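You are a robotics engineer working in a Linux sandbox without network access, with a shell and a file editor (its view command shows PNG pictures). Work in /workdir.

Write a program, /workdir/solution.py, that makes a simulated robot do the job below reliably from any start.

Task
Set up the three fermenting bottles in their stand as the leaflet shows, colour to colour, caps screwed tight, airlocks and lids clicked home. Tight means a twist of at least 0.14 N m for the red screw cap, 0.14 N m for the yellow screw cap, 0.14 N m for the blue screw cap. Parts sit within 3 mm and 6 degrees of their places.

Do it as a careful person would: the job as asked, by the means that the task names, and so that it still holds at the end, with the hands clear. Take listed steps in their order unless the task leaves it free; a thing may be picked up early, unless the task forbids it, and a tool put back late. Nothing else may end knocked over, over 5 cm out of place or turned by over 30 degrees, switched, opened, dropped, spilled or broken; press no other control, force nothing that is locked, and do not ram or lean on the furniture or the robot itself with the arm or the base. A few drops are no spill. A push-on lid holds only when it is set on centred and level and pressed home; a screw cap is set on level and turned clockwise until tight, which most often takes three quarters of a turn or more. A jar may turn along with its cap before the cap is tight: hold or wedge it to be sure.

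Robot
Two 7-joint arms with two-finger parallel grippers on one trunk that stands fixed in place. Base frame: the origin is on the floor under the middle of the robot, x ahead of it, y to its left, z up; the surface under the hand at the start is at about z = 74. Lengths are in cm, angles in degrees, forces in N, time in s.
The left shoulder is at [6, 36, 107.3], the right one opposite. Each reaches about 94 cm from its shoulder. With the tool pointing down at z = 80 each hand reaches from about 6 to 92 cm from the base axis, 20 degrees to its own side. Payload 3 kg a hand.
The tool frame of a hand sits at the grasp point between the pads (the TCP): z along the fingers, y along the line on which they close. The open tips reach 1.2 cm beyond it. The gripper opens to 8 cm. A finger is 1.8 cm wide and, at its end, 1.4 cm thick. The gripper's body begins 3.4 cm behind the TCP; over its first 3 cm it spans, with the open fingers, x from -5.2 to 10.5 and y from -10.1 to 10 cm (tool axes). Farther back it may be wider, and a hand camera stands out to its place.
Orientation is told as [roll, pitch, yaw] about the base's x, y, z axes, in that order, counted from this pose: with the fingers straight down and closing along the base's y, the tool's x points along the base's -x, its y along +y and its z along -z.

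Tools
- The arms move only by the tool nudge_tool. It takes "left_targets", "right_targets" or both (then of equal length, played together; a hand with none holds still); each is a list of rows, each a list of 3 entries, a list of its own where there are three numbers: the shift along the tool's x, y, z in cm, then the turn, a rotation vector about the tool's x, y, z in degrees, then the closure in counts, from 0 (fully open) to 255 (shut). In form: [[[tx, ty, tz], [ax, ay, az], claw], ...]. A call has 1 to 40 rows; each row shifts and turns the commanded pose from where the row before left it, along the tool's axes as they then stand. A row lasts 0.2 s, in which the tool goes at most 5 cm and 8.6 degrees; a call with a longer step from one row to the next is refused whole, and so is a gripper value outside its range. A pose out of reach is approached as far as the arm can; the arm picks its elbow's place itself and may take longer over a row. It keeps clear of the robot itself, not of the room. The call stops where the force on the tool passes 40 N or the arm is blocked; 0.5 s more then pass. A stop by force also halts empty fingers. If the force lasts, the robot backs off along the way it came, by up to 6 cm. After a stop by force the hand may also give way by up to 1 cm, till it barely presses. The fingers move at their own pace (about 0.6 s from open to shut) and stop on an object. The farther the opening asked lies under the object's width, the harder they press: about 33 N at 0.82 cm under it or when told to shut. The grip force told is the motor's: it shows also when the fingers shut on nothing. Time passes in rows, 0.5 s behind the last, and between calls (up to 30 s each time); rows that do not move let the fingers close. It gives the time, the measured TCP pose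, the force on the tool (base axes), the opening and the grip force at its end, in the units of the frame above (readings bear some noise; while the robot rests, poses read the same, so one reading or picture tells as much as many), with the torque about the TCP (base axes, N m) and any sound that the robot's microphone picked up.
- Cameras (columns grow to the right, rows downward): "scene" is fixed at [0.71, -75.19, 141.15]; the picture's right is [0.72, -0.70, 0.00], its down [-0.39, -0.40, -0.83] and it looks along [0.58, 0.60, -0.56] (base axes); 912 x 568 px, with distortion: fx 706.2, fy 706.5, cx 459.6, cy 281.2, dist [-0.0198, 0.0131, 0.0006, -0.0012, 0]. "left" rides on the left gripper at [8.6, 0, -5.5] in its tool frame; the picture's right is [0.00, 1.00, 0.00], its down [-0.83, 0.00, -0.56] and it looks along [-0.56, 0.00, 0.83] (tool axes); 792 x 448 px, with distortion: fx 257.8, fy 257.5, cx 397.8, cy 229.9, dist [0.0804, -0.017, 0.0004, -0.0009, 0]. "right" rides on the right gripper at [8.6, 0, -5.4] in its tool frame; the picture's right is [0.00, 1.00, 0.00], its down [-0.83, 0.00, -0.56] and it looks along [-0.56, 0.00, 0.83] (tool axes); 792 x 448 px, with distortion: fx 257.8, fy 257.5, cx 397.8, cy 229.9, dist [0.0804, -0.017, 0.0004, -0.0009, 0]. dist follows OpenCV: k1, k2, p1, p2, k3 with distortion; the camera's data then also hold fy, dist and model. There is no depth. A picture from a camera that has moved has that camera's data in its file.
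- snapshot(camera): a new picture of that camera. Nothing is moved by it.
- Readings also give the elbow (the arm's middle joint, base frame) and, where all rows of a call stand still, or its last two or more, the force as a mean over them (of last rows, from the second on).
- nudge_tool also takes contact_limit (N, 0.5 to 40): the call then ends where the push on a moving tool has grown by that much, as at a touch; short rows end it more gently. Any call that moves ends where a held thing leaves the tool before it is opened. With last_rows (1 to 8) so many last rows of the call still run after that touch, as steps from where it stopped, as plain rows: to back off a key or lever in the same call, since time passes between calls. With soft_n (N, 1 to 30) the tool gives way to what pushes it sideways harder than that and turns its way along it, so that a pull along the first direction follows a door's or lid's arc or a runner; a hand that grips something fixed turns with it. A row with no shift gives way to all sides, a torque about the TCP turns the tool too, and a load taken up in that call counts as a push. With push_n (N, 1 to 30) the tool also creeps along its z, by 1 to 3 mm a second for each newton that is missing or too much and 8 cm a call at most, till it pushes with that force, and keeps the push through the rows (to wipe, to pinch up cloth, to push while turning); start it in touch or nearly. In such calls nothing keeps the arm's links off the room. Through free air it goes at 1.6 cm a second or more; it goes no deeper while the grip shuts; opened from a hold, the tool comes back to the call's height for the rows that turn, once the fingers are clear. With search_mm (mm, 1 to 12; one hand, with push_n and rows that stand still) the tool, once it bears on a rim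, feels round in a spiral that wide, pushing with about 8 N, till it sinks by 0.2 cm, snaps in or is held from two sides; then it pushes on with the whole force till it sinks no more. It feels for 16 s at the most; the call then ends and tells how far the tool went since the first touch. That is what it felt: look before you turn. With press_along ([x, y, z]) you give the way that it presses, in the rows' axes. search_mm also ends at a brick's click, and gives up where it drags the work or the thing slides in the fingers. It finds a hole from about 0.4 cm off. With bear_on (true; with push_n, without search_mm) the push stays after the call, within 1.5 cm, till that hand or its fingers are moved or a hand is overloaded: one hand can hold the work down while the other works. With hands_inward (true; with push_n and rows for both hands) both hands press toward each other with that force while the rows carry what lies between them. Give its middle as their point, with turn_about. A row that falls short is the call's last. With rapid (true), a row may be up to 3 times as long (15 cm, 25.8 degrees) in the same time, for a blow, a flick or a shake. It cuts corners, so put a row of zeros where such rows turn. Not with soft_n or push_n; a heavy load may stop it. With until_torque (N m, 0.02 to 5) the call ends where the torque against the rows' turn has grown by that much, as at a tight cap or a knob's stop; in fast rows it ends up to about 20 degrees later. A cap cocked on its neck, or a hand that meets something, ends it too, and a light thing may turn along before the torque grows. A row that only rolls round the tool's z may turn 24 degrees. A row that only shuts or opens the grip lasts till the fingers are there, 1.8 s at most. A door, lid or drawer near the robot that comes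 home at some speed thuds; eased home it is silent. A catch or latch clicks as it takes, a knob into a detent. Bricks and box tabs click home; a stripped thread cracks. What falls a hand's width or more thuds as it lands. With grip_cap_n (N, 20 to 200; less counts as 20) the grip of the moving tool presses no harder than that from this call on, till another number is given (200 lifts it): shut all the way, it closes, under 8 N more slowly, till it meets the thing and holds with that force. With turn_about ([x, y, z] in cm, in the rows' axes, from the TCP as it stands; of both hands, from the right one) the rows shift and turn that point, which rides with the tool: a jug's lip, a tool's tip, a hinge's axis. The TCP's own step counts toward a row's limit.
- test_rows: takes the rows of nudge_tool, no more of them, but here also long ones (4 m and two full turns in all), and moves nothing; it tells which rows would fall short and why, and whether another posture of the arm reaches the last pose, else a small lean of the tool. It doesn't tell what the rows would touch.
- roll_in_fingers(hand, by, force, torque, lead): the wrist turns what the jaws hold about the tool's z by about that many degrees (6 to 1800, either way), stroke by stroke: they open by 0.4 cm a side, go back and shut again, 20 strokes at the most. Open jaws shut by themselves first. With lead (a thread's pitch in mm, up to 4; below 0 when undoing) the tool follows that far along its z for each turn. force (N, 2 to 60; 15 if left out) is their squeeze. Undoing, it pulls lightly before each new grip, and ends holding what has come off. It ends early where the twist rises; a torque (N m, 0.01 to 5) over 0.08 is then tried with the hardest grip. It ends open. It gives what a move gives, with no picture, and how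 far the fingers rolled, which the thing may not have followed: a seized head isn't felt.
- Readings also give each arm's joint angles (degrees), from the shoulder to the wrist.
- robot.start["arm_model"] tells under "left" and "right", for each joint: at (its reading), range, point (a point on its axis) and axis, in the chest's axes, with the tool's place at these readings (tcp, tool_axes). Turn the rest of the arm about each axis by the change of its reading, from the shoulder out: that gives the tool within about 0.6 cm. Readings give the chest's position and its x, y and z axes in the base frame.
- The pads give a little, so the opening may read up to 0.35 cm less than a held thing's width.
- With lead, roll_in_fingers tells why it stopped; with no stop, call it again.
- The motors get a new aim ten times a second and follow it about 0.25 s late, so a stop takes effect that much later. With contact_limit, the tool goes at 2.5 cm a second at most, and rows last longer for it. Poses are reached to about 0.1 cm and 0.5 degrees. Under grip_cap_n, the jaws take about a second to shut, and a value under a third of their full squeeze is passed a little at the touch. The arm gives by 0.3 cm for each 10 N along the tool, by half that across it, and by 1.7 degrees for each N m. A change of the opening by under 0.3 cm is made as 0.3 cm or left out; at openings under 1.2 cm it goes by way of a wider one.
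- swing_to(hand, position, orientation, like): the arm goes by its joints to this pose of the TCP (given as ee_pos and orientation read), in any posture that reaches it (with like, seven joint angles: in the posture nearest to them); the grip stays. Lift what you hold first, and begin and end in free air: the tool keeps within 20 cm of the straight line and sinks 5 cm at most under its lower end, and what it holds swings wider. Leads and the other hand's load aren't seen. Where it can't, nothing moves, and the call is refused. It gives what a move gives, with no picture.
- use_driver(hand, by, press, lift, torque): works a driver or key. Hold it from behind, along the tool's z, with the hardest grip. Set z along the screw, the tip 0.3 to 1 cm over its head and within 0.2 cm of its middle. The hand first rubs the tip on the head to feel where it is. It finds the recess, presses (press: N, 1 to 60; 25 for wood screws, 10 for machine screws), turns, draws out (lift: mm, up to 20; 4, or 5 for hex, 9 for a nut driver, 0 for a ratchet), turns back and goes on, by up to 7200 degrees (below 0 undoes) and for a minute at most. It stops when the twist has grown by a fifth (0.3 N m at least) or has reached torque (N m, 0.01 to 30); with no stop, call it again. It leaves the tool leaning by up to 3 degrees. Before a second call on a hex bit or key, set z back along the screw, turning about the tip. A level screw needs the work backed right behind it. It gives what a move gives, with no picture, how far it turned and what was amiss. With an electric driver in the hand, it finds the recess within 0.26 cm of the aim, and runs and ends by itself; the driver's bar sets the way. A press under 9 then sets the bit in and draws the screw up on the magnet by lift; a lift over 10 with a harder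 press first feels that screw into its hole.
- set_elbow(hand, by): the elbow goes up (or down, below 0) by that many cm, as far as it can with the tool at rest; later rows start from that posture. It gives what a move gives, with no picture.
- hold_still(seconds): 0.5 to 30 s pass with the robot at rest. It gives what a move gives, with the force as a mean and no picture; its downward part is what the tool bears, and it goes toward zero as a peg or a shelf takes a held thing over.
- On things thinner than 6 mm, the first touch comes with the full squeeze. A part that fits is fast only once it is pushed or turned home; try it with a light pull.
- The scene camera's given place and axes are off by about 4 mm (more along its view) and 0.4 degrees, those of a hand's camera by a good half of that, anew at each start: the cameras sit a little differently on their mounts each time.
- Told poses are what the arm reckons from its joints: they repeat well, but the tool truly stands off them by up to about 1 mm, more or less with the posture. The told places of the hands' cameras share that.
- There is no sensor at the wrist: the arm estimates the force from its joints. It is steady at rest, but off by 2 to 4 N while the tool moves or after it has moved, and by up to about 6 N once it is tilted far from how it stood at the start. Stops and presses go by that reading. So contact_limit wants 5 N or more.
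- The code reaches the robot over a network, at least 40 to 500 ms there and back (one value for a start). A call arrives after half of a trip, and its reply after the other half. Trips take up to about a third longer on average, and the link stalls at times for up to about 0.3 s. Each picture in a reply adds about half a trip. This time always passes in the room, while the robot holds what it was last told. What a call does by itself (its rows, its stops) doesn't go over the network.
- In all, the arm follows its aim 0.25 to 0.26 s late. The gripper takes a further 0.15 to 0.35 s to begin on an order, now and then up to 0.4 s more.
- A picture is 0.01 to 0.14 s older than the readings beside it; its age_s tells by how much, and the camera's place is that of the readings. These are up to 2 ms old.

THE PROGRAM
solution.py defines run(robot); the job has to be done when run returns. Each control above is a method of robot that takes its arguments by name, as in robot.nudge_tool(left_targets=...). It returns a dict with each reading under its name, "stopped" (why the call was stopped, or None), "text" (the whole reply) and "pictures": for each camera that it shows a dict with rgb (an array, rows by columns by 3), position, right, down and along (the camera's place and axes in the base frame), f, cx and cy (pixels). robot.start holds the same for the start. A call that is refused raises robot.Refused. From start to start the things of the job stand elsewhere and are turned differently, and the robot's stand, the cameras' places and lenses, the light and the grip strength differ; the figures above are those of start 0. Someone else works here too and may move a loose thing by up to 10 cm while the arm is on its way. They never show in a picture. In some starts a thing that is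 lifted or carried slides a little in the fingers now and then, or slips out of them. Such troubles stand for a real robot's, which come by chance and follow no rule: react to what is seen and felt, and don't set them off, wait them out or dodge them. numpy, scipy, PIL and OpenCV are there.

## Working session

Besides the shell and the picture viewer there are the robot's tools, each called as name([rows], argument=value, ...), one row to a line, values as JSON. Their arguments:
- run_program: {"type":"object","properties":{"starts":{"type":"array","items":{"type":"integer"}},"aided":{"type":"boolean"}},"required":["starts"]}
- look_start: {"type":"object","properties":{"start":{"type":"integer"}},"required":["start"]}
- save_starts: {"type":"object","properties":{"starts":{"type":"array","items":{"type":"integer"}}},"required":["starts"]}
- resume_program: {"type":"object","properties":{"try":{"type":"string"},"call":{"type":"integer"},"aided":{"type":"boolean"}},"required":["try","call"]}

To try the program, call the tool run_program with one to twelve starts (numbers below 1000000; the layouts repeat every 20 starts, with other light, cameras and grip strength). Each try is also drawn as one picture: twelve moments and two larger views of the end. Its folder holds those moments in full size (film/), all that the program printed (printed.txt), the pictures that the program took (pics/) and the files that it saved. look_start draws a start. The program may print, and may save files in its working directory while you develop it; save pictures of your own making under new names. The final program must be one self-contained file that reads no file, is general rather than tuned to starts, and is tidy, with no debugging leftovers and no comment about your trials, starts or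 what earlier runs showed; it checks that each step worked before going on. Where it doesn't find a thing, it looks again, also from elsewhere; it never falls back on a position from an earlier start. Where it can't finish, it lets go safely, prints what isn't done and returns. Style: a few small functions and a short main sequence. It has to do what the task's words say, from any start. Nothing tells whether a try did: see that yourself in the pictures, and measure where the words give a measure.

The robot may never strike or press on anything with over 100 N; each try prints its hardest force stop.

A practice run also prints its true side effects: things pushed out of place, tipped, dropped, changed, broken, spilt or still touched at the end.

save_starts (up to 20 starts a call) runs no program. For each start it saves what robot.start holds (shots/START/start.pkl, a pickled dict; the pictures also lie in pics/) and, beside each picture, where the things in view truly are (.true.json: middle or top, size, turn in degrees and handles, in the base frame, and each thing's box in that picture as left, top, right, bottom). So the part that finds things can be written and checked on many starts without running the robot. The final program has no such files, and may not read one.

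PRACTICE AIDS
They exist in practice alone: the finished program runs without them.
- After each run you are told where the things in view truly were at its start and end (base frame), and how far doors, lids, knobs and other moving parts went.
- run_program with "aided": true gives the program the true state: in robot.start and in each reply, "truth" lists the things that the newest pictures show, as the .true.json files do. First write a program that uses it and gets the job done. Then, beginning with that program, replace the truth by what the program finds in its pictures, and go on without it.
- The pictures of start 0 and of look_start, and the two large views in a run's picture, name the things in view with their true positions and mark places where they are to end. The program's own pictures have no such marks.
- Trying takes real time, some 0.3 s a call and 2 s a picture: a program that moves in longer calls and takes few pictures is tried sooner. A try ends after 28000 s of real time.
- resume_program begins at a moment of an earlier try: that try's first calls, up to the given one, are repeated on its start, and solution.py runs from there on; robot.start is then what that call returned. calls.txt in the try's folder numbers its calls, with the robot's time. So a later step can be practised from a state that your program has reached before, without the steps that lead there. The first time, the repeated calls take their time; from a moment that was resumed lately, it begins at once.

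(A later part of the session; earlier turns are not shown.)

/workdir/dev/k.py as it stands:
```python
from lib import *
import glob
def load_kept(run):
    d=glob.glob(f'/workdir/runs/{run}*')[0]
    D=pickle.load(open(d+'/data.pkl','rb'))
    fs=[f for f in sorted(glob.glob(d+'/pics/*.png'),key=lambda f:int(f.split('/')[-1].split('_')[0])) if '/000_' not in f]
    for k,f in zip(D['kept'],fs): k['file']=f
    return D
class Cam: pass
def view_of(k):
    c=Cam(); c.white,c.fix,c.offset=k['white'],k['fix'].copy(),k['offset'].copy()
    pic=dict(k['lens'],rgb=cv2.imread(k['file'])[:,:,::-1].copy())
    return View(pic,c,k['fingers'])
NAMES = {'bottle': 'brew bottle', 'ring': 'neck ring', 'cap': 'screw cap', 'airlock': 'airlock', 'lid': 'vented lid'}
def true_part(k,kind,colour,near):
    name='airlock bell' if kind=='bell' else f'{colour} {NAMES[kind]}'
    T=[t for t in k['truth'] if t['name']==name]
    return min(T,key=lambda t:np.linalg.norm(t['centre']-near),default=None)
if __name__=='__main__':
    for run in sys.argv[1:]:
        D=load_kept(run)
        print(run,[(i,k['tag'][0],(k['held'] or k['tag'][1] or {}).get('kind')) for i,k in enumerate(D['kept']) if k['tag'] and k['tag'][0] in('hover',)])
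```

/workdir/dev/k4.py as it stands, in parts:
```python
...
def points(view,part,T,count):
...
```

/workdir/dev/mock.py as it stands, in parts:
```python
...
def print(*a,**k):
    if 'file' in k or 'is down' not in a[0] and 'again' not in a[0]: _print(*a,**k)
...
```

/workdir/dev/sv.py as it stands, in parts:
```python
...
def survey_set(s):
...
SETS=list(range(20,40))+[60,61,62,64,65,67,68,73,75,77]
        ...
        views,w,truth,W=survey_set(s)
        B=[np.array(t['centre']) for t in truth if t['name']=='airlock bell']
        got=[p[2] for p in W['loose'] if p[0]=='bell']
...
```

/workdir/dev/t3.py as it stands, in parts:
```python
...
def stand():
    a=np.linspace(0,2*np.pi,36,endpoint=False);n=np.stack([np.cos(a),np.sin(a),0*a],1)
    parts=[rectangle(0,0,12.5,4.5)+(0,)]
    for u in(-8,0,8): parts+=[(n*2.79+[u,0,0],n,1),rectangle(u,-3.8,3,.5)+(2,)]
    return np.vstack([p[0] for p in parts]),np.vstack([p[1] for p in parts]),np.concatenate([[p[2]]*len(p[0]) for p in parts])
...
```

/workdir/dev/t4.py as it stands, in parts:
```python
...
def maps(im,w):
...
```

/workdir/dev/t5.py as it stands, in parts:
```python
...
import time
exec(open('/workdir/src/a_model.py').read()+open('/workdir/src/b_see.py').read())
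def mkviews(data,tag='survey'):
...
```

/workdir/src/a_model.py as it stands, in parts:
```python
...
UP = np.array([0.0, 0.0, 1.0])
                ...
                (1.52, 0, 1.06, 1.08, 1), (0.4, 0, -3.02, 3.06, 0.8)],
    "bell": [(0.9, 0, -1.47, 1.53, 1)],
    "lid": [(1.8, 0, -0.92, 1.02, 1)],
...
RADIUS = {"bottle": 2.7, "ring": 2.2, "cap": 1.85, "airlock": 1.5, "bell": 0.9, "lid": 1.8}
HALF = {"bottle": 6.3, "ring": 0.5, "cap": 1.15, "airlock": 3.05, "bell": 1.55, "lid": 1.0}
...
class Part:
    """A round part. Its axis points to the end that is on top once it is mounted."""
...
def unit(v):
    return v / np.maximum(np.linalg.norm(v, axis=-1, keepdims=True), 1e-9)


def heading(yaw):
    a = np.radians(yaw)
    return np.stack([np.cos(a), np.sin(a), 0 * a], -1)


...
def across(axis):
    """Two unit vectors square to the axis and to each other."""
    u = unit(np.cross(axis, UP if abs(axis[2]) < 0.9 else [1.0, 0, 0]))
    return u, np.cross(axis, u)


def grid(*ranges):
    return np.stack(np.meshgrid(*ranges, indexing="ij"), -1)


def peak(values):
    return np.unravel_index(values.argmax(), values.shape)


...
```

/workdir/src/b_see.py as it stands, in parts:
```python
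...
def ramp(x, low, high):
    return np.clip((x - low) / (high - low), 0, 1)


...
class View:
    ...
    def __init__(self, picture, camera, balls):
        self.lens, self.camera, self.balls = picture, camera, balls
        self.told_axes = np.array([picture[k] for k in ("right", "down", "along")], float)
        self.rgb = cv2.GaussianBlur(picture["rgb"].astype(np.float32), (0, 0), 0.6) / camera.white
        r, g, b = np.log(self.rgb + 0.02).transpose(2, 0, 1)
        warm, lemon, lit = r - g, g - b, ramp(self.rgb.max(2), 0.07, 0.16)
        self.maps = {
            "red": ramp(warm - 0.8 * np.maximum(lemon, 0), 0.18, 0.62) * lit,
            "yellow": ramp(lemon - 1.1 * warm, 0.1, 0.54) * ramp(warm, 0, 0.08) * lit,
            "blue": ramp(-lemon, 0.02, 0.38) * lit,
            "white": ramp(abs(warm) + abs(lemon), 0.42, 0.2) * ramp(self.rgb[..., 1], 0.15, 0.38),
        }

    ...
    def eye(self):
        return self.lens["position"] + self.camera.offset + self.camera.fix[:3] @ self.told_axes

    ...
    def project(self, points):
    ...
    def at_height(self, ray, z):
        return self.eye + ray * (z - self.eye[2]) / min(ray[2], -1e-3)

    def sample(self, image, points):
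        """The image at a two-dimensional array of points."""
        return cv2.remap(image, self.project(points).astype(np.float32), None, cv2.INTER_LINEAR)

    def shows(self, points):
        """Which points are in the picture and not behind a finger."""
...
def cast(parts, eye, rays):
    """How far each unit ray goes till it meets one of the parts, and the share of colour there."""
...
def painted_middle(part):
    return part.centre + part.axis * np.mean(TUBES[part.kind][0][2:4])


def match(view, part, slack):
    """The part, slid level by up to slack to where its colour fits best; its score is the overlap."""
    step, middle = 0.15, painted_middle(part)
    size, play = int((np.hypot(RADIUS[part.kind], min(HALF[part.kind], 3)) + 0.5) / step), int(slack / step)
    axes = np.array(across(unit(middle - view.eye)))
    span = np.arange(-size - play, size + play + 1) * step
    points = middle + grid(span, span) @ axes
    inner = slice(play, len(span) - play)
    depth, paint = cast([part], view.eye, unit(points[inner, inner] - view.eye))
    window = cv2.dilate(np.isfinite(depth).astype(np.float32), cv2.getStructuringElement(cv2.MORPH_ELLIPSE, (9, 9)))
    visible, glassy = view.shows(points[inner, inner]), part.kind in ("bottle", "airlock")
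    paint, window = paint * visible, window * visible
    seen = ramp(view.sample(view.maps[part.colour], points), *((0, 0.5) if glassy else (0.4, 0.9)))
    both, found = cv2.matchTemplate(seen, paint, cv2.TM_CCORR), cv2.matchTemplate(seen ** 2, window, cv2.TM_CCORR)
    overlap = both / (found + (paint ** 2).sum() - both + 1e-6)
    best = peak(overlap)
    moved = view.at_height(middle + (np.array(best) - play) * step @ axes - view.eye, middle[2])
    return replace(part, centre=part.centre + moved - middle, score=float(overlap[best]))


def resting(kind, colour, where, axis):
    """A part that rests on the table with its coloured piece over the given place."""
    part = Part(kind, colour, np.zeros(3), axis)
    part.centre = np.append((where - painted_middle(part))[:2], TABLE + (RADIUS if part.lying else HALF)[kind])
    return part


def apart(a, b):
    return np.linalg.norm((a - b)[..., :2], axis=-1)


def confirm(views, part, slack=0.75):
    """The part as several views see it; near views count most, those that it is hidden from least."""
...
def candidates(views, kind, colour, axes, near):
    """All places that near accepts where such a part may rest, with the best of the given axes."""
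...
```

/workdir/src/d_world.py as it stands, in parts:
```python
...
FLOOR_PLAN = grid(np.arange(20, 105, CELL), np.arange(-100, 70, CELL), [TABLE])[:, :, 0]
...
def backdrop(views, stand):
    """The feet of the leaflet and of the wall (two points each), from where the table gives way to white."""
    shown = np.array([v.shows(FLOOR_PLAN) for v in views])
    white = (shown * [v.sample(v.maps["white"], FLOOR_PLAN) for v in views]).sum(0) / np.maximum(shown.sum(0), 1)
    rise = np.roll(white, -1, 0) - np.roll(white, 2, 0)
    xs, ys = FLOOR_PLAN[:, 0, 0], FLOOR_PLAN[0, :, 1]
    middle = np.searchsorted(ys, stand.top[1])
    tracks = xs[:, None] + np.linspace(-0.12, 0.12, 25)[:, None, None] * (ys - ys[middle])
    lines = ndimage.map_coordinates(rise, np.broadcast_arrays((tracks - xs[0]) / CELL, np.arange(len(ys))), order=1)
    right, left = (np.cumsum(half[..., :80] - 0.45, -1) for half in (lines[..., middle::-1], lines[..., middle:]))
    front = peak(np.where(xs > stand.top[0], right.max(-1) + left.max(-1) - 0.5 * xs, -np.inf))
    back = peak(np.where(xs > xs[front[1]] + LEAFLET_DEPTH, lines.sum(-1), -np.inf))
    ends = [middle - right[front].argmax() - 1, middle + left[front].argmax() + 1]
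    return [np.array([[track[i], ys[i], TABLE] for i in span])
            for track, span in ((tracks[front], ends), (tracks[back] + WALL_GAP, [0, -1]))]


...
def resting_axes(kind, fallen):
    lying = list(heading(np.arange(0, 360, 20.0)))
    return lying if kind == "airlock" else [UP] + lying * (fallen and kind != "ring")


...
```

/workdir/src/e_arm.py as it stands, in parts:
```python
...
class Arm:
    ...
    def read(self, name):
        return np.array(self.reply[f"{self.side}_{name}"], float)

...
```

```bash
cd /workdir && cp -r src /tmp/src_017 && python - <<'E'
import re
p='src/b_see.py'; s=open(p).read()
s=s.replace('''        self.maps = {
''','''        bright = b - cv2.morphologyEx(b, cv2.MORPH_OPEN, np.ones((41, 41)))  # glare on the table is wider than that
        self.maps = {
''')
s=s.replace('''            "white": ramp(abs(warm) + abs(lemon), 0.42, 0.2) * ramp(self.rgb[..., 1], 0.15, 0.38),
''','''            "white": ramp(abs(warm) + abs(lemon), 0.45, 0.25) * ramp(bright, 0.05, 0.45) * lit,
            "paper": ramp(abs(warm) + abs(lemon), 0.42, 0.2) * ramp(self.rgb[..., 1], 0.15, 0.38),
''')
s=s.replace('''    depth, paint = cast([part], view.eye, unit(points[inner, inner] - view.eye))
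''','''    rays = unit(points[inner, inner] - view.eye)
    depth, paint = cast([part], view.eye, rays)
    if part.colour == "white":  # only what faces up is bright
        paint *= 0.3 + 0.7 * ramp(view.eye[2] + depth.clip(max=1e3) * rays[..., 2] - middle[2], -0.3, 0)
''')
open(p,'w').write(s)
p='src/a_model.py'; s=open(p).read()
s=s.replace('''"bell": [(0.9, 0, -1.47, 1.53, 1)],''','''"bell": [(0.9, 0, 1.5, 1.53, 1), (0.9, 0, -1.47, 1.52, 1)],''')
open(p,'w').write(s)
p='src/d_world.py'; s=open(p).read()
s=s.replace('v.maps["white"], FLOOR_PLAN','v.maps["paper"], FLOOR_PLAN')
open(p,'w').write(s)
E
cd dev && cat > sv2.py <<'E'
from sv import *
for s in [int(a) for a in sys.argv[1:] if a.isdigit()] or SETS:
    views,w,truth,W=survey_set(s); t0=time.time()
    B=[np.array(t['centre']) for t in truth if t['name']=='airlock bell']
    C=candidates(views,'bell','white',resting_axes('bell','fallen' in sys.argv),w.open_table)
    T=[c for c in C if min(apart(b,c.centre) for b in B)<1]; F=[c for c in C if c not in T]
    print(s,'%.0fs'%(time.time()-t0),'true',[(round(c.score,2),round(min(apart(b,c.centre) for b in B),2))+('L',)*int(c.lying) for c in T].__repr__().replace('np.float64',''),'false',[(round(c.score,2),c.centre[:2].round().tolist())+('L',)*int(c.lying) for c in F[:4]].__repr__().replace('np.float64',''),flush=True)
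E
export OMP_NUM_THREADS=1; python sv2.py 20 21 22 23 24 25 26 27 28 29 60 61 62 64 65 > /tmp/o1 & python sv2.py 30 31 32 33 34 35 36 37 38 39 67 68 73 75 77 > /tmp/o2; wait; cat /tmp/o1 /tmp/o2
```

```text
20 1s true [((0.79), (0.08)), ((0.77), (0.08)), ((0.68), (0.14)), ((0.64), (0.13))] false [((0.77), [30.0, -62.0]), ((0.67), [50.0, 40.0]), ((0.66), [49.0, -64.0]), ((0.62), [52.0, 43.0])]
21 1s true [((0.79), (0.12)), ((0.75), (0.19)), ((0.75), (0.12)), ((0.58), (0.7))] false [((0.71), [29.0, -58.0]), ((0.7), [46.0, -64.0]), ((0.7), [46.0, -64.0]), ((0.67), [73.0, 53.0])]
22 1s true [((0.78), (0.1)), ((0.7), (0.01)), ((0.67), (0.1))] false [((0.67), [50.0, -59.0]), ((0.65), [39.0, -73.0]), ((0.61), [49.0, -3.0]), ((0.59), [52.0, -69.0])]
23 1s true [((0.72), (0.23)), ((0.71), (0.18)), ((0.71), (0.18)), ((0.56), (0.89))] false [((0.68), [30.0, -62.0]), ((0.67), [29.0, -22.0]), ((0.62), [38.0, -71.0]), ((0.61), [52.0, 42.0])]
24 1s true [((0.74), (0.05)), ((0.74), (0.06)), ((0.72), (0.13))] false [((0.61), [40.0, 49.0]), ((0.61), [41.0, 10.0]), ((0.59), [39.0, 46.0]), ((0.59), [38.0, -12.0])]
25 1s true [((0.9), (0.08)), ((0.84), (0.17)), ((0.76), (0.12)), ((0.6), (0.76))] false [((0.82), [30.0, -5.0]), ((0.76), [30.0, -7.0]), ((0.67), [30.0, 22.0]), ((0.61), [50.0, 15.0])]
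26 1s true [((0.71), (0.13)), ((0.7), (0.11)), ((0.69), (0.16))] false [((0.73), [31.0, -62.0]), ((0.64), [49.0, 43.0]), ((0.63), [39.0, 81.0]), ((0.62), [39.0, 81.0])]
27 1s true [((0.83), (0.04)), ((0.78), (0.11)), ((0.68), (0.05))] false [((0.68), [81.0, 33.0]), ((0.64), [56.0, -30.0]), ((0.6), [51.0, 33.0]), ((0.57), [76.0, 33.0])]
28 1s true [((0.79), (0.16)), ((0.78), (0.08)), ((0.73), (0.14)), ((0.65), (0.59))] false [((0.69), [38.0, 82.0]), ((0.67), [30.0, -64.0]), ((0.66), [52.0, 40.0]), ((0.59), [38.0, -91.0])]
29 1s true [((0.78), (0.05)), ((0.71), (0.08)), ((0.67), (0.1)), ((0.57), (0.87))] false [((0.62), [50.0, -59.0]), ((0.59), [39.0, -72.0]), ((0.58), [52.0, -68.0]), ((0.57), [51.0, -69.0])]
60 2s true [((0.76), (0.05)), ((0.68), (0.04)), ((0.66), (0.07)), ((0.55), (0.65))] false [((0.58), [82.0, -43.0]), ((0.58), [52.0, -74.0]), ((0.58), [47.0, 24.0]), ((0.57), [43.0, 43.0])]
61 2s true [((0.79), (0.11)), ((0.76), (0.15)), ((0.75), (0.13))] false [((0.63), [48.0, 30.0]), ((0.63), [45.0, -8.0]), ((0.6), [45.0, 50.0]), ((0.6), [35.0, -60.0])]
62 2s true [((0.79), (0.12)), ((0.7), (0.13)), ((0.67), (0.18))] false [((0.65), [25.0, 11.0]), ((0.63), [48.0, -8.0]), ((0.59), [42.0, 2.0]), ((0.57), [52.0, -69.0])]
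64 2s true [((0.76), (0.22)), ((0.76), (0.25)), ((0.75), (0.26))] false [((0.67), [39.0, -87.0]), ((0.63), [41.0, 10.0]), ((0.63), [37.0, -32.0]), ((0.61), [45.0, 88.0])]
65 2s true [((0.86), (0.09)), ((0.86), (0.1)), ((0.81), (0.08)), ((0.75), (0.25))] false [((0.62), [26.0, 26.0]), ((0.62), [40.0, -30.0]), ((0.6), [54.0, 91.0]), ((0.59), [31.0, -64.0])]
30 1s true [((0.77), (0.15)), ((0.75), (0.23)), ((0.73), (0.25)), ((0.73), (0.25)), ((0.64), (0.66))] false [((0.64), [30.0, -59.0]), ((0.6), [50.0, -54.0]), ((0.58), [55.0, -9.0]), ((0.55), [39.0, 39.0])]
31 2s true [((0.77), (0.08)), ((0.75), (0.03)), ((0.65), (0.11))] false [((0.67), [39.0, -73.0]), ((0.64), [30.0, -60.0]), ((0.63), [50.0, -59.0]), ((0.63), [50.0, 26.0])]
32 1s true [((0.82), (0.18)), ((0.8), (0.11)), ((0.72), (0.1)), ((0.72), (0.23))] false [((0.67), [50.0, 47.0]), ((0.61), [40.0, 49.0]), ((0.59), [46.0, -69.0]), ((0.58), [46.0, -69.0])]
33 1s true [((0.77), (0.18)), ((0.72), (0.21)), ((0.66), (0.2))] false [((0.69), [31.0, 1.0]), ((0.66), [50.0, 43.0]), ((0.66), [50.0, 25.0]), ((0.62), [31.0, 25.0])]
34 1s true [((0.83), (0.09)), ((0.8), (0.06)), ((0.69), (0.05))] false [((0.65), [49.0, 40.0]), ((0.63), [50.0, 12.0]), ((0.63), [33.0, -37.0]), ((0.6), [39.0, 12.0])]
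35 1s true [((0.77), (0.18)), ((0.75), (0.16)), ((0.67), (0.14))] false [((0.63), [52.0, 38.0]), ((0.62), [52.0, 93.0]), ((0.61), [50.0, 11.0]), ((0.6), [50.0, 24.0])]
36 1s true [((0.76), (0.14)), ((0.76), (0.14)), ((0.76), (0.05))] false [((0.72), [50.0, -88.0]), ((0.68), [46.0, -64.0]), ((0.68), [46.0, -64.0]), ((0.63), [46.0, 9.0])]
37 1s true [((0.77), (0.14)), ((0.76), (0.19)), ((0.74), (0.13))] false [((0.67), [30.0, -56.0]), ((0.66), [29.0, 18.0]), ((0.64), [30.0, -58.0]), ((0.59), [59.0, 84.0])]
38 1s true [((0.75), (0.14)), ((0.67), (0.18)), ((0.64), (0.11))] false [((0.61), [46.0, -69.0]), ((0.61), [46.0, -69.0]), ((0.61), [50.0, 47.0]), ((0.56), [38.0, -12.0])]
39 1s true [((0.79), (0.04)), ((0.74), (0.05)), ((0.74), (0.1))] false [((0.71), [50.0, 36.0]), ((0.7), [36.0, 33.0]), ((0.66), [49.0, 33.0]), ((0.66), [50.0, -82.0])]
67 2s true [((0.75), (0.03)), ((0.75), (0.11)), ((0.68), (0.1))] false [((0.6), [46.0, 4.0]), ((0.59), [55.0, -30.0]), ((0.58), [37.0, -8.0]), ((0.57), [46.0, 5.0])]
68 2s true [((0.78), (0.19)), ((0.77), (0.05)), ((0.77), (0.13))] false [((0.61), [44.0, -25.0]), ((0.59), [56.0, -86.0]), ((0.57), [41.0, -38.0]), ((0.57), [20.0, 9.0])]
73 2s true [((0.73), (0.14)), ((0.7), (0.22)), ((0.68), (0.21))] false [((0.7), [37.0, -86.0]), ((0.59), [32.0, -24.0]), ((0.58), [29.0, 2.0]), ((0.58), [60.0, 44.0])]
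75 2s true [((0.84), (0.09)), ((0.78), (0.14)), ((0.7), (0.17))] false [((0.68), [44.0, 30.0]), ((0.67), [79.0, 38.0]), ((0.64), [38.0, -87.0]), ((0.63), [35.0, -45.0])]
77 2s true [((0.79), (0.06)), ((0.76), (0.11)), ((0.73), (0.06))] false [((0.67), [24.0, 83.0]), ((0.65), [41.0, -95.0]), ((0.62), [29.0, 43.0]), ((0.61), [26.0, -42.0])]
```

```bash
cd /workdir && cp /tmp/src_017/b_see.py src/b_see.py && python - <<'E'
p='src/b_see.py'; s=open(p).read()
s=s.replace('''        self.maps = {
''','''        self.glow = b - cv2.morphologyEx(b, cv2.MORPH_OPEN, np.ones((41, 41)))  # glare on the table is wider than that
        self.blue = np.ascontiguousarray(self.rgb[..., 2])
        self.maps = {
''')
s=s.replace('''            "white": ramp(abs(warm) + abs(lemon), 0.42, 0.2) * ramp(self.rgb[..., 1], 0.15, 0.38),
''','''            "white": ramp(abs(warm) + abs(lemon), 0.45, 0.25) * ramp(self.glow, 0.05, 0.45) * lit,
            "paper": ramp(abs(warm) + abs(lemon), 0.42, 0.2) * ramp(self.rgb[..., 1], 0.15, 0.38),
''')
s=s.replace('''    depth, paint = cast([part], view.eye, unit(points[inner, inner] - view.eye))
''','''    rays = unit(points[inner, inner] - view.eye)
    depth, paint = cast([part], view.eye, rays)
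''')
s=s.replace('''    best = peak(overlap)
''','''    if part.colour == "white":  # only what faces up is bright
        paint *= 0.15 + 0.85 * ramp(view.eye[2] + depth.clip(max=1e3) * rays[..., 2] - middle[2], -0.3, 0)
        paint = cv2.GaussianBlur(paint.astype(np.float32), (0, 0), 0.8)
        mask = (visible * 1).astype(np.float32)
        ncc = np.nan_to_num(cv2.matchTemplate(view.sample(view.blue, points), paint, cv2.TM_CCOEFF_NORMED, mask=mask), posinf=0, neginf=0).clip(0, 1)
        overlap = ncc ** 2 * (cv2.matchTemplate(seen, paint ** 4, cv2.TM_CCORR) / ((paint ** 4).sum() + 1e-6) * 2).clip(max=1)
    best = peak(overlap)
''')
open(p,'w').write(s)
E
cd dev; export OMP_NUM_THREADS=1; sed -i 's/print(s,/print(s,/' sv2.py; python sv2.py 20 21 22 23 24 25 26 27 28 29 60 61 62 64 65 > /tmp/o1 & python sv2.py 30 31 32 33 34 35 36 37 38 39 67 68 73 75 77 > /tmp/o2; wait; cat /tmp/o1 /tmp/o2 | tr -d '(),'
```

```text
20 1s true [0.93 0.15 0.88 0.08 0.83 0.15] false []
21 1s true [0.94 0.09 0.94 0.1 0.89 0.09] false []
22 1s true [0.93 0.05 0.9 0.03 0.9 0.06] false []
23 1s true [0.95 0.19 0.94 0.19 0.89 0.24] false []
24 1s true [0.94 0.06 0.93 0.09 0.92 0.09] false []
25 1s true [0.91 0.22 0.9 0.13 0.78 0.08] false []
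26 1s true [0.93 0.19 0.93 0.14 0.91 0.1] false []
27 1s true [0.95 0.05 0.9 0.03 0.88 0.08] false []
28 1s true [0.94 0.16 0.82 0.2 0.8 0.05] false [0.56 [38.0 83.0] 0.38 [61.0 -60.0]]
29 1s true [0.95 0.16 0.95 0.17 0.91 0.16 0.91 0.16 0.77 0.37] false [0.36 [89.0 94.0]]
60 2s true [0.95 0.04 0.91 0.05 0.81 0.07 0.42 0.6] false []
61 2s true [0.93 0.09 0.93 0.13 0.84 0.11] false []
62 2s true [0.94 0.13 0.92 0.16 0.92 0.09] false []
64 2s true [0.94 0.28 0.91 0.26 0.85 0.25] false []
65 1s true [0.84 0.12 0.75 0.11 0.57 0.16] false []
30 1s true [0.96 0.24 0.9 0.27 0.9 0.19] false []
31 1s true [0.92 0.09 0.89 0.03 0.85 0.15] false [0.43 [88.0 94.0]]
32 1s true [0.93 0.17 0.92 0.12 0.87 0.16] false []
33 1s true [0.94 0.17 0.89 0.14 0.8 0.19] false [0.48 [41.0 85.0]]
34 1s true [0.94 0.02 0.93 0.1 0.88 0.09] false [0.45 [48.0 -44.0]]
35 1s true [0.96 0.17 0.95 0.16 0.94 0.11] false [0.51 [52.0 93.0]]
36 1s true [0.96 0.16 0.94 0.16 0.94 0.04] false []
37 1s true [0.94 0.12 0.91 0.06 0.9 0.08] false [0.52 [58.0 83.0]]
38 1s true [0.93 0.17 0.93 0.08 0.85 0.13] false []
39 1s true [0.94 0.09 0.93 0.07 0.89 0.11] false [0.53 [47.0 88.0]]
67 1s true [0.95 0.08 0.82 0.04] false [0.41 [85.0 80.0]]
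68 2s true [0.87 0.17 0.83 0.12 0.82 0.12] false [0.36 [90.0 -92.0]]
73 1s true [0.96 0.22 0.92 0.13 0.78 0.26] false [0.5 [37.0 -86.0]]
75 1s true [0.94 0.21 0.93 0.17 0.89 0.15] false []
77 1s true [0.92 0.08 0.91 0.03 0.84 0.01] false []
```

```bash
cd /workdir && cp /tmp/src_017/b_see.py src/b_see.py && python - <<'E'
p='src/b_see.py'; s=open(p).read()
s=s.replace('''        self.maps = {
''','''        glow = b - cv2.morphologyEx(b, cv2.MORPH_OPEN, np.ones((41, 41)))  # glare on the table is wider than that
        self.maps = {
''')
s=s.replace('''            "white": ramp(abs(warm) + abs(lemon), 0.42, 0.2) * ramp(self.rgb[..., 1], 0.15, 0.38),
''','''            "white": ramp(abs(warm) + abs(lemon), 0.45, 0.25) * ramp(glow, 0.1, 0.3) * lit,
            "paper": ramp(abs(warm) + abs(lemon), 0.42, 0.2) * ramp(self.rgb[..., 1], 0.15, 0.38),
''')
s=s.replace('''    depth, paint = cast([part], view.eye, unit(points[inner, inner] - view.eye))
''','''    rays = unit(points[inner, inner] - view.eye)
    depth, paint = cast([part], view.eye, rays)
''')
s=s.replace('''    best = peak(overlap)
''','''    if part.colour == "white":  # only what faces up is bright
        top = (paint * ramp(view.eye[2] + depth.clip(max=1e3) * rays[..., 2] - middle[2], -0.2, 0)).astype(np.float32)
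        mask = (visible * (1 - paint * 0.7 * (top < 0.5))).astype(np.float32)
        top = cv2.GaussianBlur(top, (0, 0), 0.8)
        ncc = np.nan_to_num(cv2.matchTemplate(view.sample(view.rgb, points)[..., 2], top, cv2.TM_CCOEFF_NORMED, mask=mask), posinf=0, neginf=0).clip(0, 1)
        overlap = ncc ** 2 * (cv2.matchTemplate(seen, top, cv2.TM_CCORR) / (top.sum() + 1e-6) * 2).clip(max=1)
    best = peak(overlap)
''')
open(p,'w').write(s)
E
cd dev; export OMP_NUM_THREADS=1; python sv2.py 20 21 22 23 24 25 26 27 28 29 60 61 62 64 65 > /tmp/o1 & python sv2.py 30 31 32 33 34 35 36 37 38 39 67 68 73 75 77 > /tmp/o2; wait; cat /tmp/o1 /tmp/o2 | tr -d '(),'; cat > sv3.py <<'E'
from sv import *
rows=[]
for s,i in((65,0),(65,2),(67,0),(25,0)):
    views,w,truth,W=survey_set(s)
    b=[np.array(t['centre']) for t in truth if t['name']=='airlock bell'][i]
    vs=sorted((v for v in views if v.shows(b)),key=lambda v:np.linalg.norm(v.eye-b))[:4]; row=[]
    for v in vs:
        c=tuple(map(float,v.project(b))); print(s,i,round(match(v,Part('bell','white',b,UP),1).score,2),v.sample(v.rgb,(b+1.53*UP)[None,None]))
        for im in (v.lens['rgb'],np.dstack([(v.maps['white']*255).astype(np.uint8)]*3)): row.append(cv2.resize(cv2.getRectSubPix(im,(56,56),c),None,fx=3,fy=3,interpolation=cv2.INTER_CUBIC))
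    rows.append(np.hstack(row+[row[0]*0]*(8-len(row))))
cv2.imwrite('/tmp/b.png',np.vstack(rows)[:,:,::-1])
E
python sv3.py
```

```text
20 1s true [0.95 0.17 0.9 0.11 0.84 0.16] false [0.49 [50.0 25.0] 0.39 [62.0 -76.0]]
21 1s true [0.95 0.07 0.95 0.08 0.9 0.09] false [0.41 [66.0 88.0]]
22 1s true [0.95 0.06 0.92 0.01 0.9 0.09] false []
23 1s true [0.96 0.16 0.95 0.2 0.91 0.27 0.82 0.22] false []
24 1s true [0.95 0.12 0.94 0.1 0.94 0.08] false [0.34 [74.0 -84.0]]
25 1s true [0.93 0.13 0.93 0.22 0.81 0.03] false [0.57 [30.0 14.0] 0.56 [30.0 -28.0] 0.54 [42.0 83.0] 0.45 [30.0 -57.0]]
26 1s true [0.95 0.18 0.94 0.2 0.93 0.14] false []
27 1s true [0.97 0.07 0.92 0.1 0.88 0.08] false [0.58 [68.0 88.0]]
28 1s true [0.97 0.18 0.84 0.2 0.83 0.07] false [0.57 [38.0 83.0] 0.56 [73.0 93.0] 0.4 [50.0 -58.0] 0.39 [50.0 -27.0]]
29 1s true [0.96 0.15 0.95 0.18 0.92 0.21 0.92 0.17 0.78 0.35] false [0.37 [89.0 94.0]]
60 2s true [0.97 0.04 0.91 0.04 0.82 0.03 0.74 0.33] false [0.62 [38.0 89.0]]
61 2s true [0.95 0.07 0.94 0.08 0.85 0.1] false [0.42 [36.0 88.0]]
62 2s true [0.96 0.11 0.94 0.11 0.93 0.13] false [0.46 [38.0 89.0]]
64 2s true [0.95 0.27 0.94 0.31 0.89 0.28] false [0.48 [41.0 -82.0]]
65 1s true [0.85 0.09 0.74 0.09 0.7 0.08] false []
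30 1s true [0.96 0.27 0.92 0.25 0.91 0.16] false [0.35 [51.0 16.0]]
31 1s true [0.95 0.05 0.91 0.07 0.86 0.16] false [0.53 [50.0 -84.0] 0.52 [88.0 94.0]]
32 1s true [0.94 0.16 0.94 0.1 0.9 0.11] false []
33 1s true [0.96 0.18 0.91 0.12 0.81 0.14] false [0.61 [41.0 85.0]]
34 1s true [0.96 0.08 0.96 0.08 0.89 0.08] false [0.44 [48.0 -43.0] 0.41 [50.0 -55.0] 0.4 [44.0 -48.0]]
35 1s true [0.97 0.14 0.96 0.13 0.95 0.17] false [0.62 [52.0 93.0]]
36 1s true [0.97 0.19 0.96 0.13 0.96 0.11] false []
37 1s true [0.95 0.15 0.92 0.1 0.92 0.11] false [0.66 [58.0 83.0] 0.49 [30.0 -28.0] 0.49 [30.0 14.0]]
38 1s true [0.96 0.07 0.95 0.16 0.85 0.13] false [0.37 [74.0 -84.0]]
39 1s true [0.96 0.08 0.96 0.07 0.91 0.1] false [0.61 [47.0 88.0]]
67 2s true [0.96 0.08 0.82 0.05 0.77 0.05] false [0.51 [84.0 80.0]]
68 2s true [0.9 0.19 0.84 0.11 0.84 0.1] false [0.48 [90.0 -92.0]]
73 2s true [0.97 0.22 0.94 0.09 0.78 0.25] false [0.51 [37.0 -86.0]]
75 2s true [0.96 0.2 0.95 0.17 0.93 0.12] false [0.57 [52.0 93.0]]
77 1s true [0.93 0.1 0.93 0.06 0.85 0.04] false []
65 0 0.74 [[[1.22 1.27 1.32]]]
65 0 0.66 [[[1.23 1.29 1.33]]]
65 2 0.83 [[[1.22 1.27 1.3 ]]]
65 2 0.58 [[[1.23 1.3  1.35]]]
65 2 0.81 [[[1.1  1.12 1.14]]]
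65 2 0.51 [[[0.79 0.81 0.8 ]]]
67 0 0.88 [[[1.34 1.39 1.43]]]
67 0 0.78 [[[1.47 1.53 1.58]]]
67 0 0.61 [[[1.27 1.3  1.33]]]
67 0 0.74 [[[0.72 0.73 0.72]]]
25 0 0.76 [[[1.01 1.06 1.1 ]]]
25 0 0.93 [[[0.97 1.01 1.03]]]
```

View /tmp/b.png

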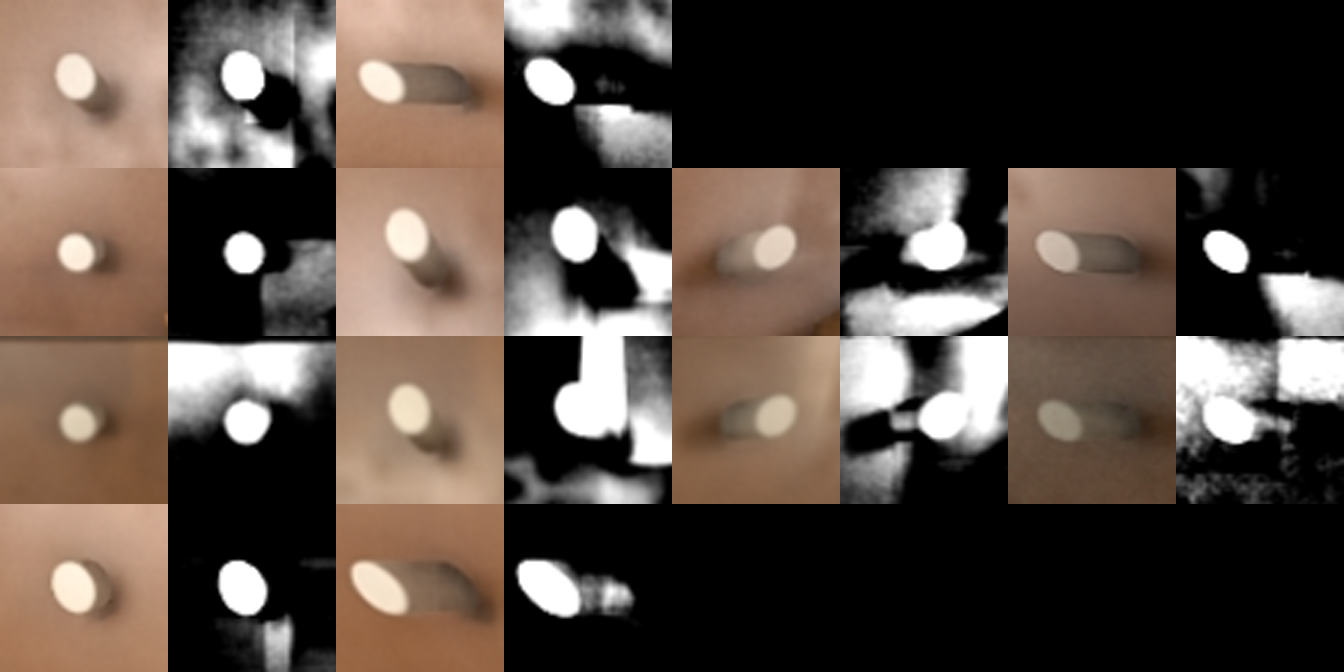

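```bash
cd /workdir && cp /tmp/src_017/b_see.py src/b_see.py && python - <<'E'
p='src/b_see.py'; s=open(p).read()
s=s.replace('''        self.maps = {
''','''        grey, spot = abs(warm) + abs(lemon), cv2.GaussianBlur(b, (0, 0), 2.5) - cv2.GaussianBlur(b, (0, 0), 8)
        self.maps = {
''')
s=s.replace('''            "white": ramp(abs(warm) + abs(lemon), 0.42, 0.2) * ramp(self.rgb[..., 1], 0.15, 0.38),
''','''            "white": ramp(grey, 0.45, 0.25) * ramp(spot, 0.03, 0.17) * lit,  # spots only: the table has glare
            "paper": ramp(grey, 0.42, 0.2) * ramp(self.rgb[..., 1], 0.15, 0.38),
''')
old=s[s.index('def match(view'):s.index('def resting(')]
new='''def overlap(seen, paint, window):
    """For each shift, how well a painted shape and a colour map cover each other (0 to 1)."""
    both, found = cv2.matchTemplate(seen, paint, cv2.TM_CCORR), cv2.matchTemplate(seen ** 2, window, cv2.TM_CCORR)
    return both / (found + (paint ** 2).sum() - both + 1e-6)


def likeness(rgb, shape, window):
    """For each shift, how much a picture looks like a white shape on a darker ground (0 to 1)."""
    shape = cv2.GaussianBlur(shape, (0, 0), 0.8)
    alike = np.nan_to_num(cv2.matchTemplate(rgb[..., 2], shape, cv2.TM_CCOEFF_NORMED, mask=window), posinf=0).clip(0, 1)
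    pale = cv2.matchTemplate(ramp(rgb.min(2) / (rgb.max(2) + 0.05), 0.5, 0.7), shape, cv2.TM_CCORR) / (shape.sum() + 1e-6)
    return alike ** 2 * pale


def match(view, part, slack):
    """The part, slid level by up to slack to where its colour fits best; its score tells how well."""
    step, middle = 0.15, painted_middle(part)
    size, play = int((np.hypot(RADIUS[part.kind], min(HALF[part.kind], 3)) + 0.5) / step), int(slack / step)
    axes = np.array(across(unit(middle - view.eye)))
    span = np.arange(-size - play, size + play + 1) * step
    points = middle + grid(span, span) @ axes
    inner = points[play:len(span) - play, play:len(span) - play]
    rays, visible = unit(inner - view.eye), view.shows(inner)
    depth, paint = cast([part], view.eye, rays)
    window = visible * cv2.dilate(np.float32(depth < np.inf), cv2.getStructuringElement(cv2.MORPH_ELLIPSE, (WIN, WIN) if part.colour == "white" else (9, 9)))
    if part.colour == "white":
        top = paint * np.float32(ramp(view.eye[2] + depth.clip(max=1e3) * rays[..., 2] - middle[2], -0.2, 0))
        scores = likeness(view.sample(view.rgb, points), top, window * (1 - SIDE * (paint > 2 * top)).astype(np.float32))
    else:
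        levels = (0, 0.5) if part.kind in ("bottle", "airlock") else (0.4, 0.9)
        scores = overlap(ramp(view.sample(view.maps[part.colour], points), *levels), paint * visible, window)
    best = peak(scores)
    moved = view.at_height(middle + (np.array(best) - play) * step @ axes - view.eye, middle[2])
    return replace(part, centre=part.centre + moved - middle, score=float(scores[best]))


import os
WIN, SIDE = int(os.environ.get("WIN", 9)), float(os.environ.get("SIDE", 0.7))
'''
s=s.replace(old,new)
open(p,'w').write(s)
E
cd dev; export OMP_NUM_THREADS=1; cat > sv4.py <<'E'
from sv import *
TT=[];FF=[]
for s in SETS:
    views,w,truth,W=survey_set(s)
    B=[np.array(t['centre']) for t in truth if t['name']=='airlock bell']
    C=[c for c in candidates(views,'bell','white',resting_axes('bell','fallen' in sys.argv),w.open_table) if apart(c.centre,w.stand.top)<70]
    TT+=[(round(max([c.score for c in C if apart(b,c.centre)<0.6 and not c.lying]+[0]),2),s) for b in B]
    FF+=[(round(c.score,2),s,c.centre[:2].round().tolist()) for c in C if min(apart(b,c.centre) for b in B)>1.3]
print(WIN,SIDE,'true',sorted(TT)[:8],'\nfalse',sorted(FF)[::-1][:6])
E
(WIN=9 SIDE=0.7 python sv4.py; WIN=13 SIDE=0.7 python sv4.py ) > /tmp/o1 & (WIN=9 SIDE=0.3 python sv4.py; WIN=17 SIDE=0.5 python sv4.py) > /tmp/o2; wait; cat /tmp/o1 /tmp/o2 | sed 's/np.float64//g' | tr -d '(),'
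```

```text
9 0.7 true [0.84 65 0.85 65 0.88 32 0.88 67 0.89 30 0.89 33 0.89 65 0.89 67] 
false [0.63 77 [30.0 -6.0] 0.6 35 [31.0 -56.0] 0.59 25 [31.0 17.0] 0.58 38 [31.0 -57.0] 0.58 31 [32.0 -36.0] 0.56 32 [31.0 -53.0]]
13 0.7 true [0.81 65 0.81 65 0.84 33 0.85 67 0.86 67 0.87 65 0.87 77 0.88 20] 
false [0.59 77 [30.0 -6.0] 0.55 31 [50.0 -54.0] 0.55 25 [31.0 17.0] 0.54 29 [50.0 -53.0] 0.51 73 [42.0 50.0] 0.51 26 [51.0 -28.0]]
9 0.3 true [0.82 65 0.84 65 0.85 33 0.86 32 0.87 30 0.88 20 0.88 31 0.88 34] 
false [0.59 77 [30.0 -6.0] 0.59 35 [31.0 -56.0] 0.58 38 [31.0 -57.0] 0.58 31 [32.0 -36.0] 0.56 32 [31.0 -53.0] 0.56 26 [33.0 -58.0]]
17 0.5 true [0.76 65 0.78 65 0.81 33 0.82 67 0.83 20 0.83 73 0.84 67 0.85 31] 
false [0.52 31 [50.0 -54.0] 0.52 29 [50.0 -53.0] 0.47 36 [50.0 -1.0] 0.47 22 [50.0 -54.0] 0.43 73 [42.0 50.0] 0.42 77 [30.0 -6.0]]
```

```bash
cd /workdir && python - <<'E'
p='src/b_see.py'; s=open(p).read()
s=s.replace('''(WIN, WIN) if part.colour == "white" else (9, 9)''','(9, 9)')
s=s.replace('''window * (1 - SIDE * (paint > 2 * top)).astype(np.float32))''','window)')
s=s.replace('''import os
WIN, SIDE = int(os.environ.get("WIN", 9)), float(os.environ.get("SIDE", 0.7))
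''','')
s=s.replace('alike ** 2 * pale','alike ** 3 * pale')
open(p,'w').write(s)
E
cd dev; export OMP_NUM_THREADS=1; sed -i 's/print(WIN,SIDE,/print(/' sv4.py; cat > sv5.py <<'E'
from sv import *
out={}
for s in SETS[::int(sys.argv[1])]:
    views,w,truth,W=survey_set(s)
    for p in [Part(*p) for p in W['loose']]:
        if p.kind in('airlock','ring') or s in(65,67) and p.kind=='bell': continue
        where=painted_middle(p); good=sorted((v for v in views if v.shows(where)),key=lambda v:np.linalg.norm(v.eye-where))
        up=confirm(good[:3],resting(p.kind,p.colour,where,UP),1.0).score
        ly=max(confirm(good[:3],resting(p.kind,p.colour,where,a),1.0).score for a in heading(np.arange(0,360,40.)))
        dn=confirm(good[:3],resting(p.kind,p.colour,where,-UP),1.0).score
        out.setdefault(p.kind,[]).append((ly-up,dn-up,up))
for k,v in out.items():
    v=np.array(v); print(k,'lying-up',np.sort(v[:,0])[::-1][:6],'median',np.median(v[:,0]).round(2),'down-up',np.sort(v[:,1])[::-1][:4],np.median(v[:,1]).round(2),'up',np.sort(v[:,2])[:4])
E
(python sv4.py; python sv4.py fallen) > /tmp/o1 & python sv5.py 1 > /tmp/o2; wait; cat /tmp/o1 /tmp/o2 | sed 's/np.float64//g' | tr -d '(),'
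```

```text
true [0.72 65 0.76 33 0.77 65 0.78 20 0.79 22 0.79 23 0.79 31 0.79 35] 
false [0.44 35 [31.0 -56.0] 0.42 38 [31.0 -57.0] 0.41 22 [50.0 -54.0] 0.4 32 [31.0 -53.0] 0.4 23 [33.0 -58.0] 0.39 26 [33.0 -58.0]]
true [0.72 65 0.76 33 0.77 65 0.78 20 0.79 22 0.79 23 0.79 31 0.79 35] 
false [0.54 38 [31.0 -57.0] 0.46 26 [33.0 -58.0] 0.45 77 [29.0 -5.0] 0.42 23 [33.0 -59.0] 0.37 64 [53.0 -52.0] 0.36 20 [33.0 -58.0]]
lid lying-up [-0.03 -0.05 -0.06 -0.06 -0.06 -0.06] median -0.12 down-up [0.01 0.01 0.01 0.01] 0.0 up [0.83 0.84 0.86 0.9 ]
cap lying-up [ 0.12  0.04  0.02 -0.02 -0.02 -0.02] median -0.16 down-up [0.14 0.14 0.1  0.07] -0.02 up [0.74 0.74 0.75 0.75]
bell lying-up [-0.17 -0.21 -0.22 -0.23 -0.25 -0.26] median -0.41 down-up [-0.07 -0.07 -0.09 -0.1 ] -0.26 up [0.79 0.8  0.8  0.81]
bottle lying-up [-0.25 -0.29 -0.32 -0.33 -0.33 -0.35] median -0.48 down-up [-0.08 -0.09 -0.1  -0.13] -0.39 up [0.69 0.72 0.74 0.75]
```

```bash
cd /workdir && diff /tmp/src_017/b_see.py src/b_see.py; diff /tmp/src_017/a_model.py src/a_model.py; diff /tmp/src_017/d_world.py src/d_world.py
```

```text
25a26
>         grey, spot = abs(warm) + abs(lemon), cv2.GaussianBlur(b, (0, 0), 2.5) - cv2.GaussianBlur(b, (0, 0), 8)
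30c31,32
<             "white": ramp(abs(warm) + abs(lemon), 0.42, 0.2) * ramp(self.rgb[..., 1], 0.15, 0.38),
---
>             "white": ramp(grey, 0.45, 0.25) * ramp(spot, 0.03, 0.17) * lit,  # spots only: the table has glare
>             "paper": ramp(grey, 0.42, 0.2) * ramp(self.rgb[..., 1], 0.15, 0.38),
101a104,117
> def overlap(seen, paint, window):
>     """For each shift, how well a painted shape and a colour map cover each other (0 to 1)."""
>     both, found = cv2.matchTemplate(seen, paint, cv2.TM_CCORR), cv2.matchTemplate(seen ** 2, window, cv2.TM_CCORR)
>     return both / (found + (paint ** 2).sum() - both + 1e-6)
> 
> 
> def likeness(rgb, shape, window):
>     """For each shift, how much a picture looks like a white shape on a darker ground (0 to 1)."""
>     shape = cv2.GaussianBlur(shape, (0, 0), 0.8)
>     alike = np.nan_to_num(cv2.matchTemplate(rgb[..., 2], shape, cv2.TM_CCOEFF_NORMED, mask=window), posinf=0).clip(0, 1)
>     pale = cv2.matchTemplate(ramp(rgb.min(2) / (rgb.max(2) + 0.05), 0.5, 0.7), shape, cv2.TM_CCORR) / (shape.sum() + 1e-6)
>     return alike ** 3 * pale
> 
> 
103c119
<     """The part, slid level by up to slack to where its colour fits best; its score is the overlap."""
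---
>     """The part, slid level by up to slack to where its colour fits best; its score tells how well."""
109,117c125,135
<     inner = slice(play, len(span) - play)
<     depth, paint = cast([part], view.eye, unit(points[inner, inner] - view.eye))
<     window = cv2.dilate(np.isfinite(depth).astype(np.float32), cv2.getStructuringElement(cv2.MORPH_ELLIPSE, (9, 9)))
<     visible, glassy = view.shows(points[inner, inner]), part.kind in ("bottle", "airlock")
<     paint, window = paint * visible, window * visible
<     seen = ramp(view.sample(view.maps[part.colour], points), *((0, 0.5) if glassy else (0.4, 0.9)))
<     both, found = cv2.matchTemplate(seen, paint, cv2.TM_CCORR), cv2.matchTemplate(seen ** 2, window, cv2.TM_CCORR)
<     overlap = both / (found + (paint ** 2).sum() - both + 1e-6)
<     best = peak(overlap)
---
>     inner = points[play:len(span) - play, play:len(span) - play]
>     rays, visible = unit(inner - view.eye), view.shows(inner)
>     depth, paint = cast([part], view.eye, rays)
>     window = visible * cv2.dilate(np.float32(depth < np.inf), cv2.getStructuringElement(cv2.MORPH_ELLIPSE, (9, 9)))
>     if part.colour == "white":
>         top = paint * np.float32(ramp(view.eye[2] + depth.clip(max=1e3) * rays[..., 2] - middle[2], -0.2, 0))
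>         scores = likeness(view.sample(view.rgb, points), top, window)
>     else:
>         levels = (0, 0.5) if part.kind in ("bottle", "airlock") else (0.4, 0.9)
>         scores = overlap(ramp(view.sample(view.maps[part.colour], points), *levels), paint * visible, window)
>     best = peak(scores)
119c137
<     return replace(part, centre=part.centre + moved - middle, score=float(overlap[best]))
---
>     return replace(part, centre=part.centre + moved - middle, score=float(scores[best]))
24c24
<     "bell": [(0.9, 0, -1.47, 1.53, 1)],
---
>     "bell": [(0.9, 0, 1.5, 1.53, 1), (0.9, 0, -1.47, 1.52, 1)],
11c11
<     white = (shown * [v.sample(v.maps["white"], FLOOR_PLAN) for v in views]).sum(0) / np.maximum(shown.sum(0), 1)
---
>     white = (shown * [v.sample(v.maps["paper"], FLOOR_PLAN) for v in views]).sum(0) / np.maximum(shown.sum(0), 1)
```

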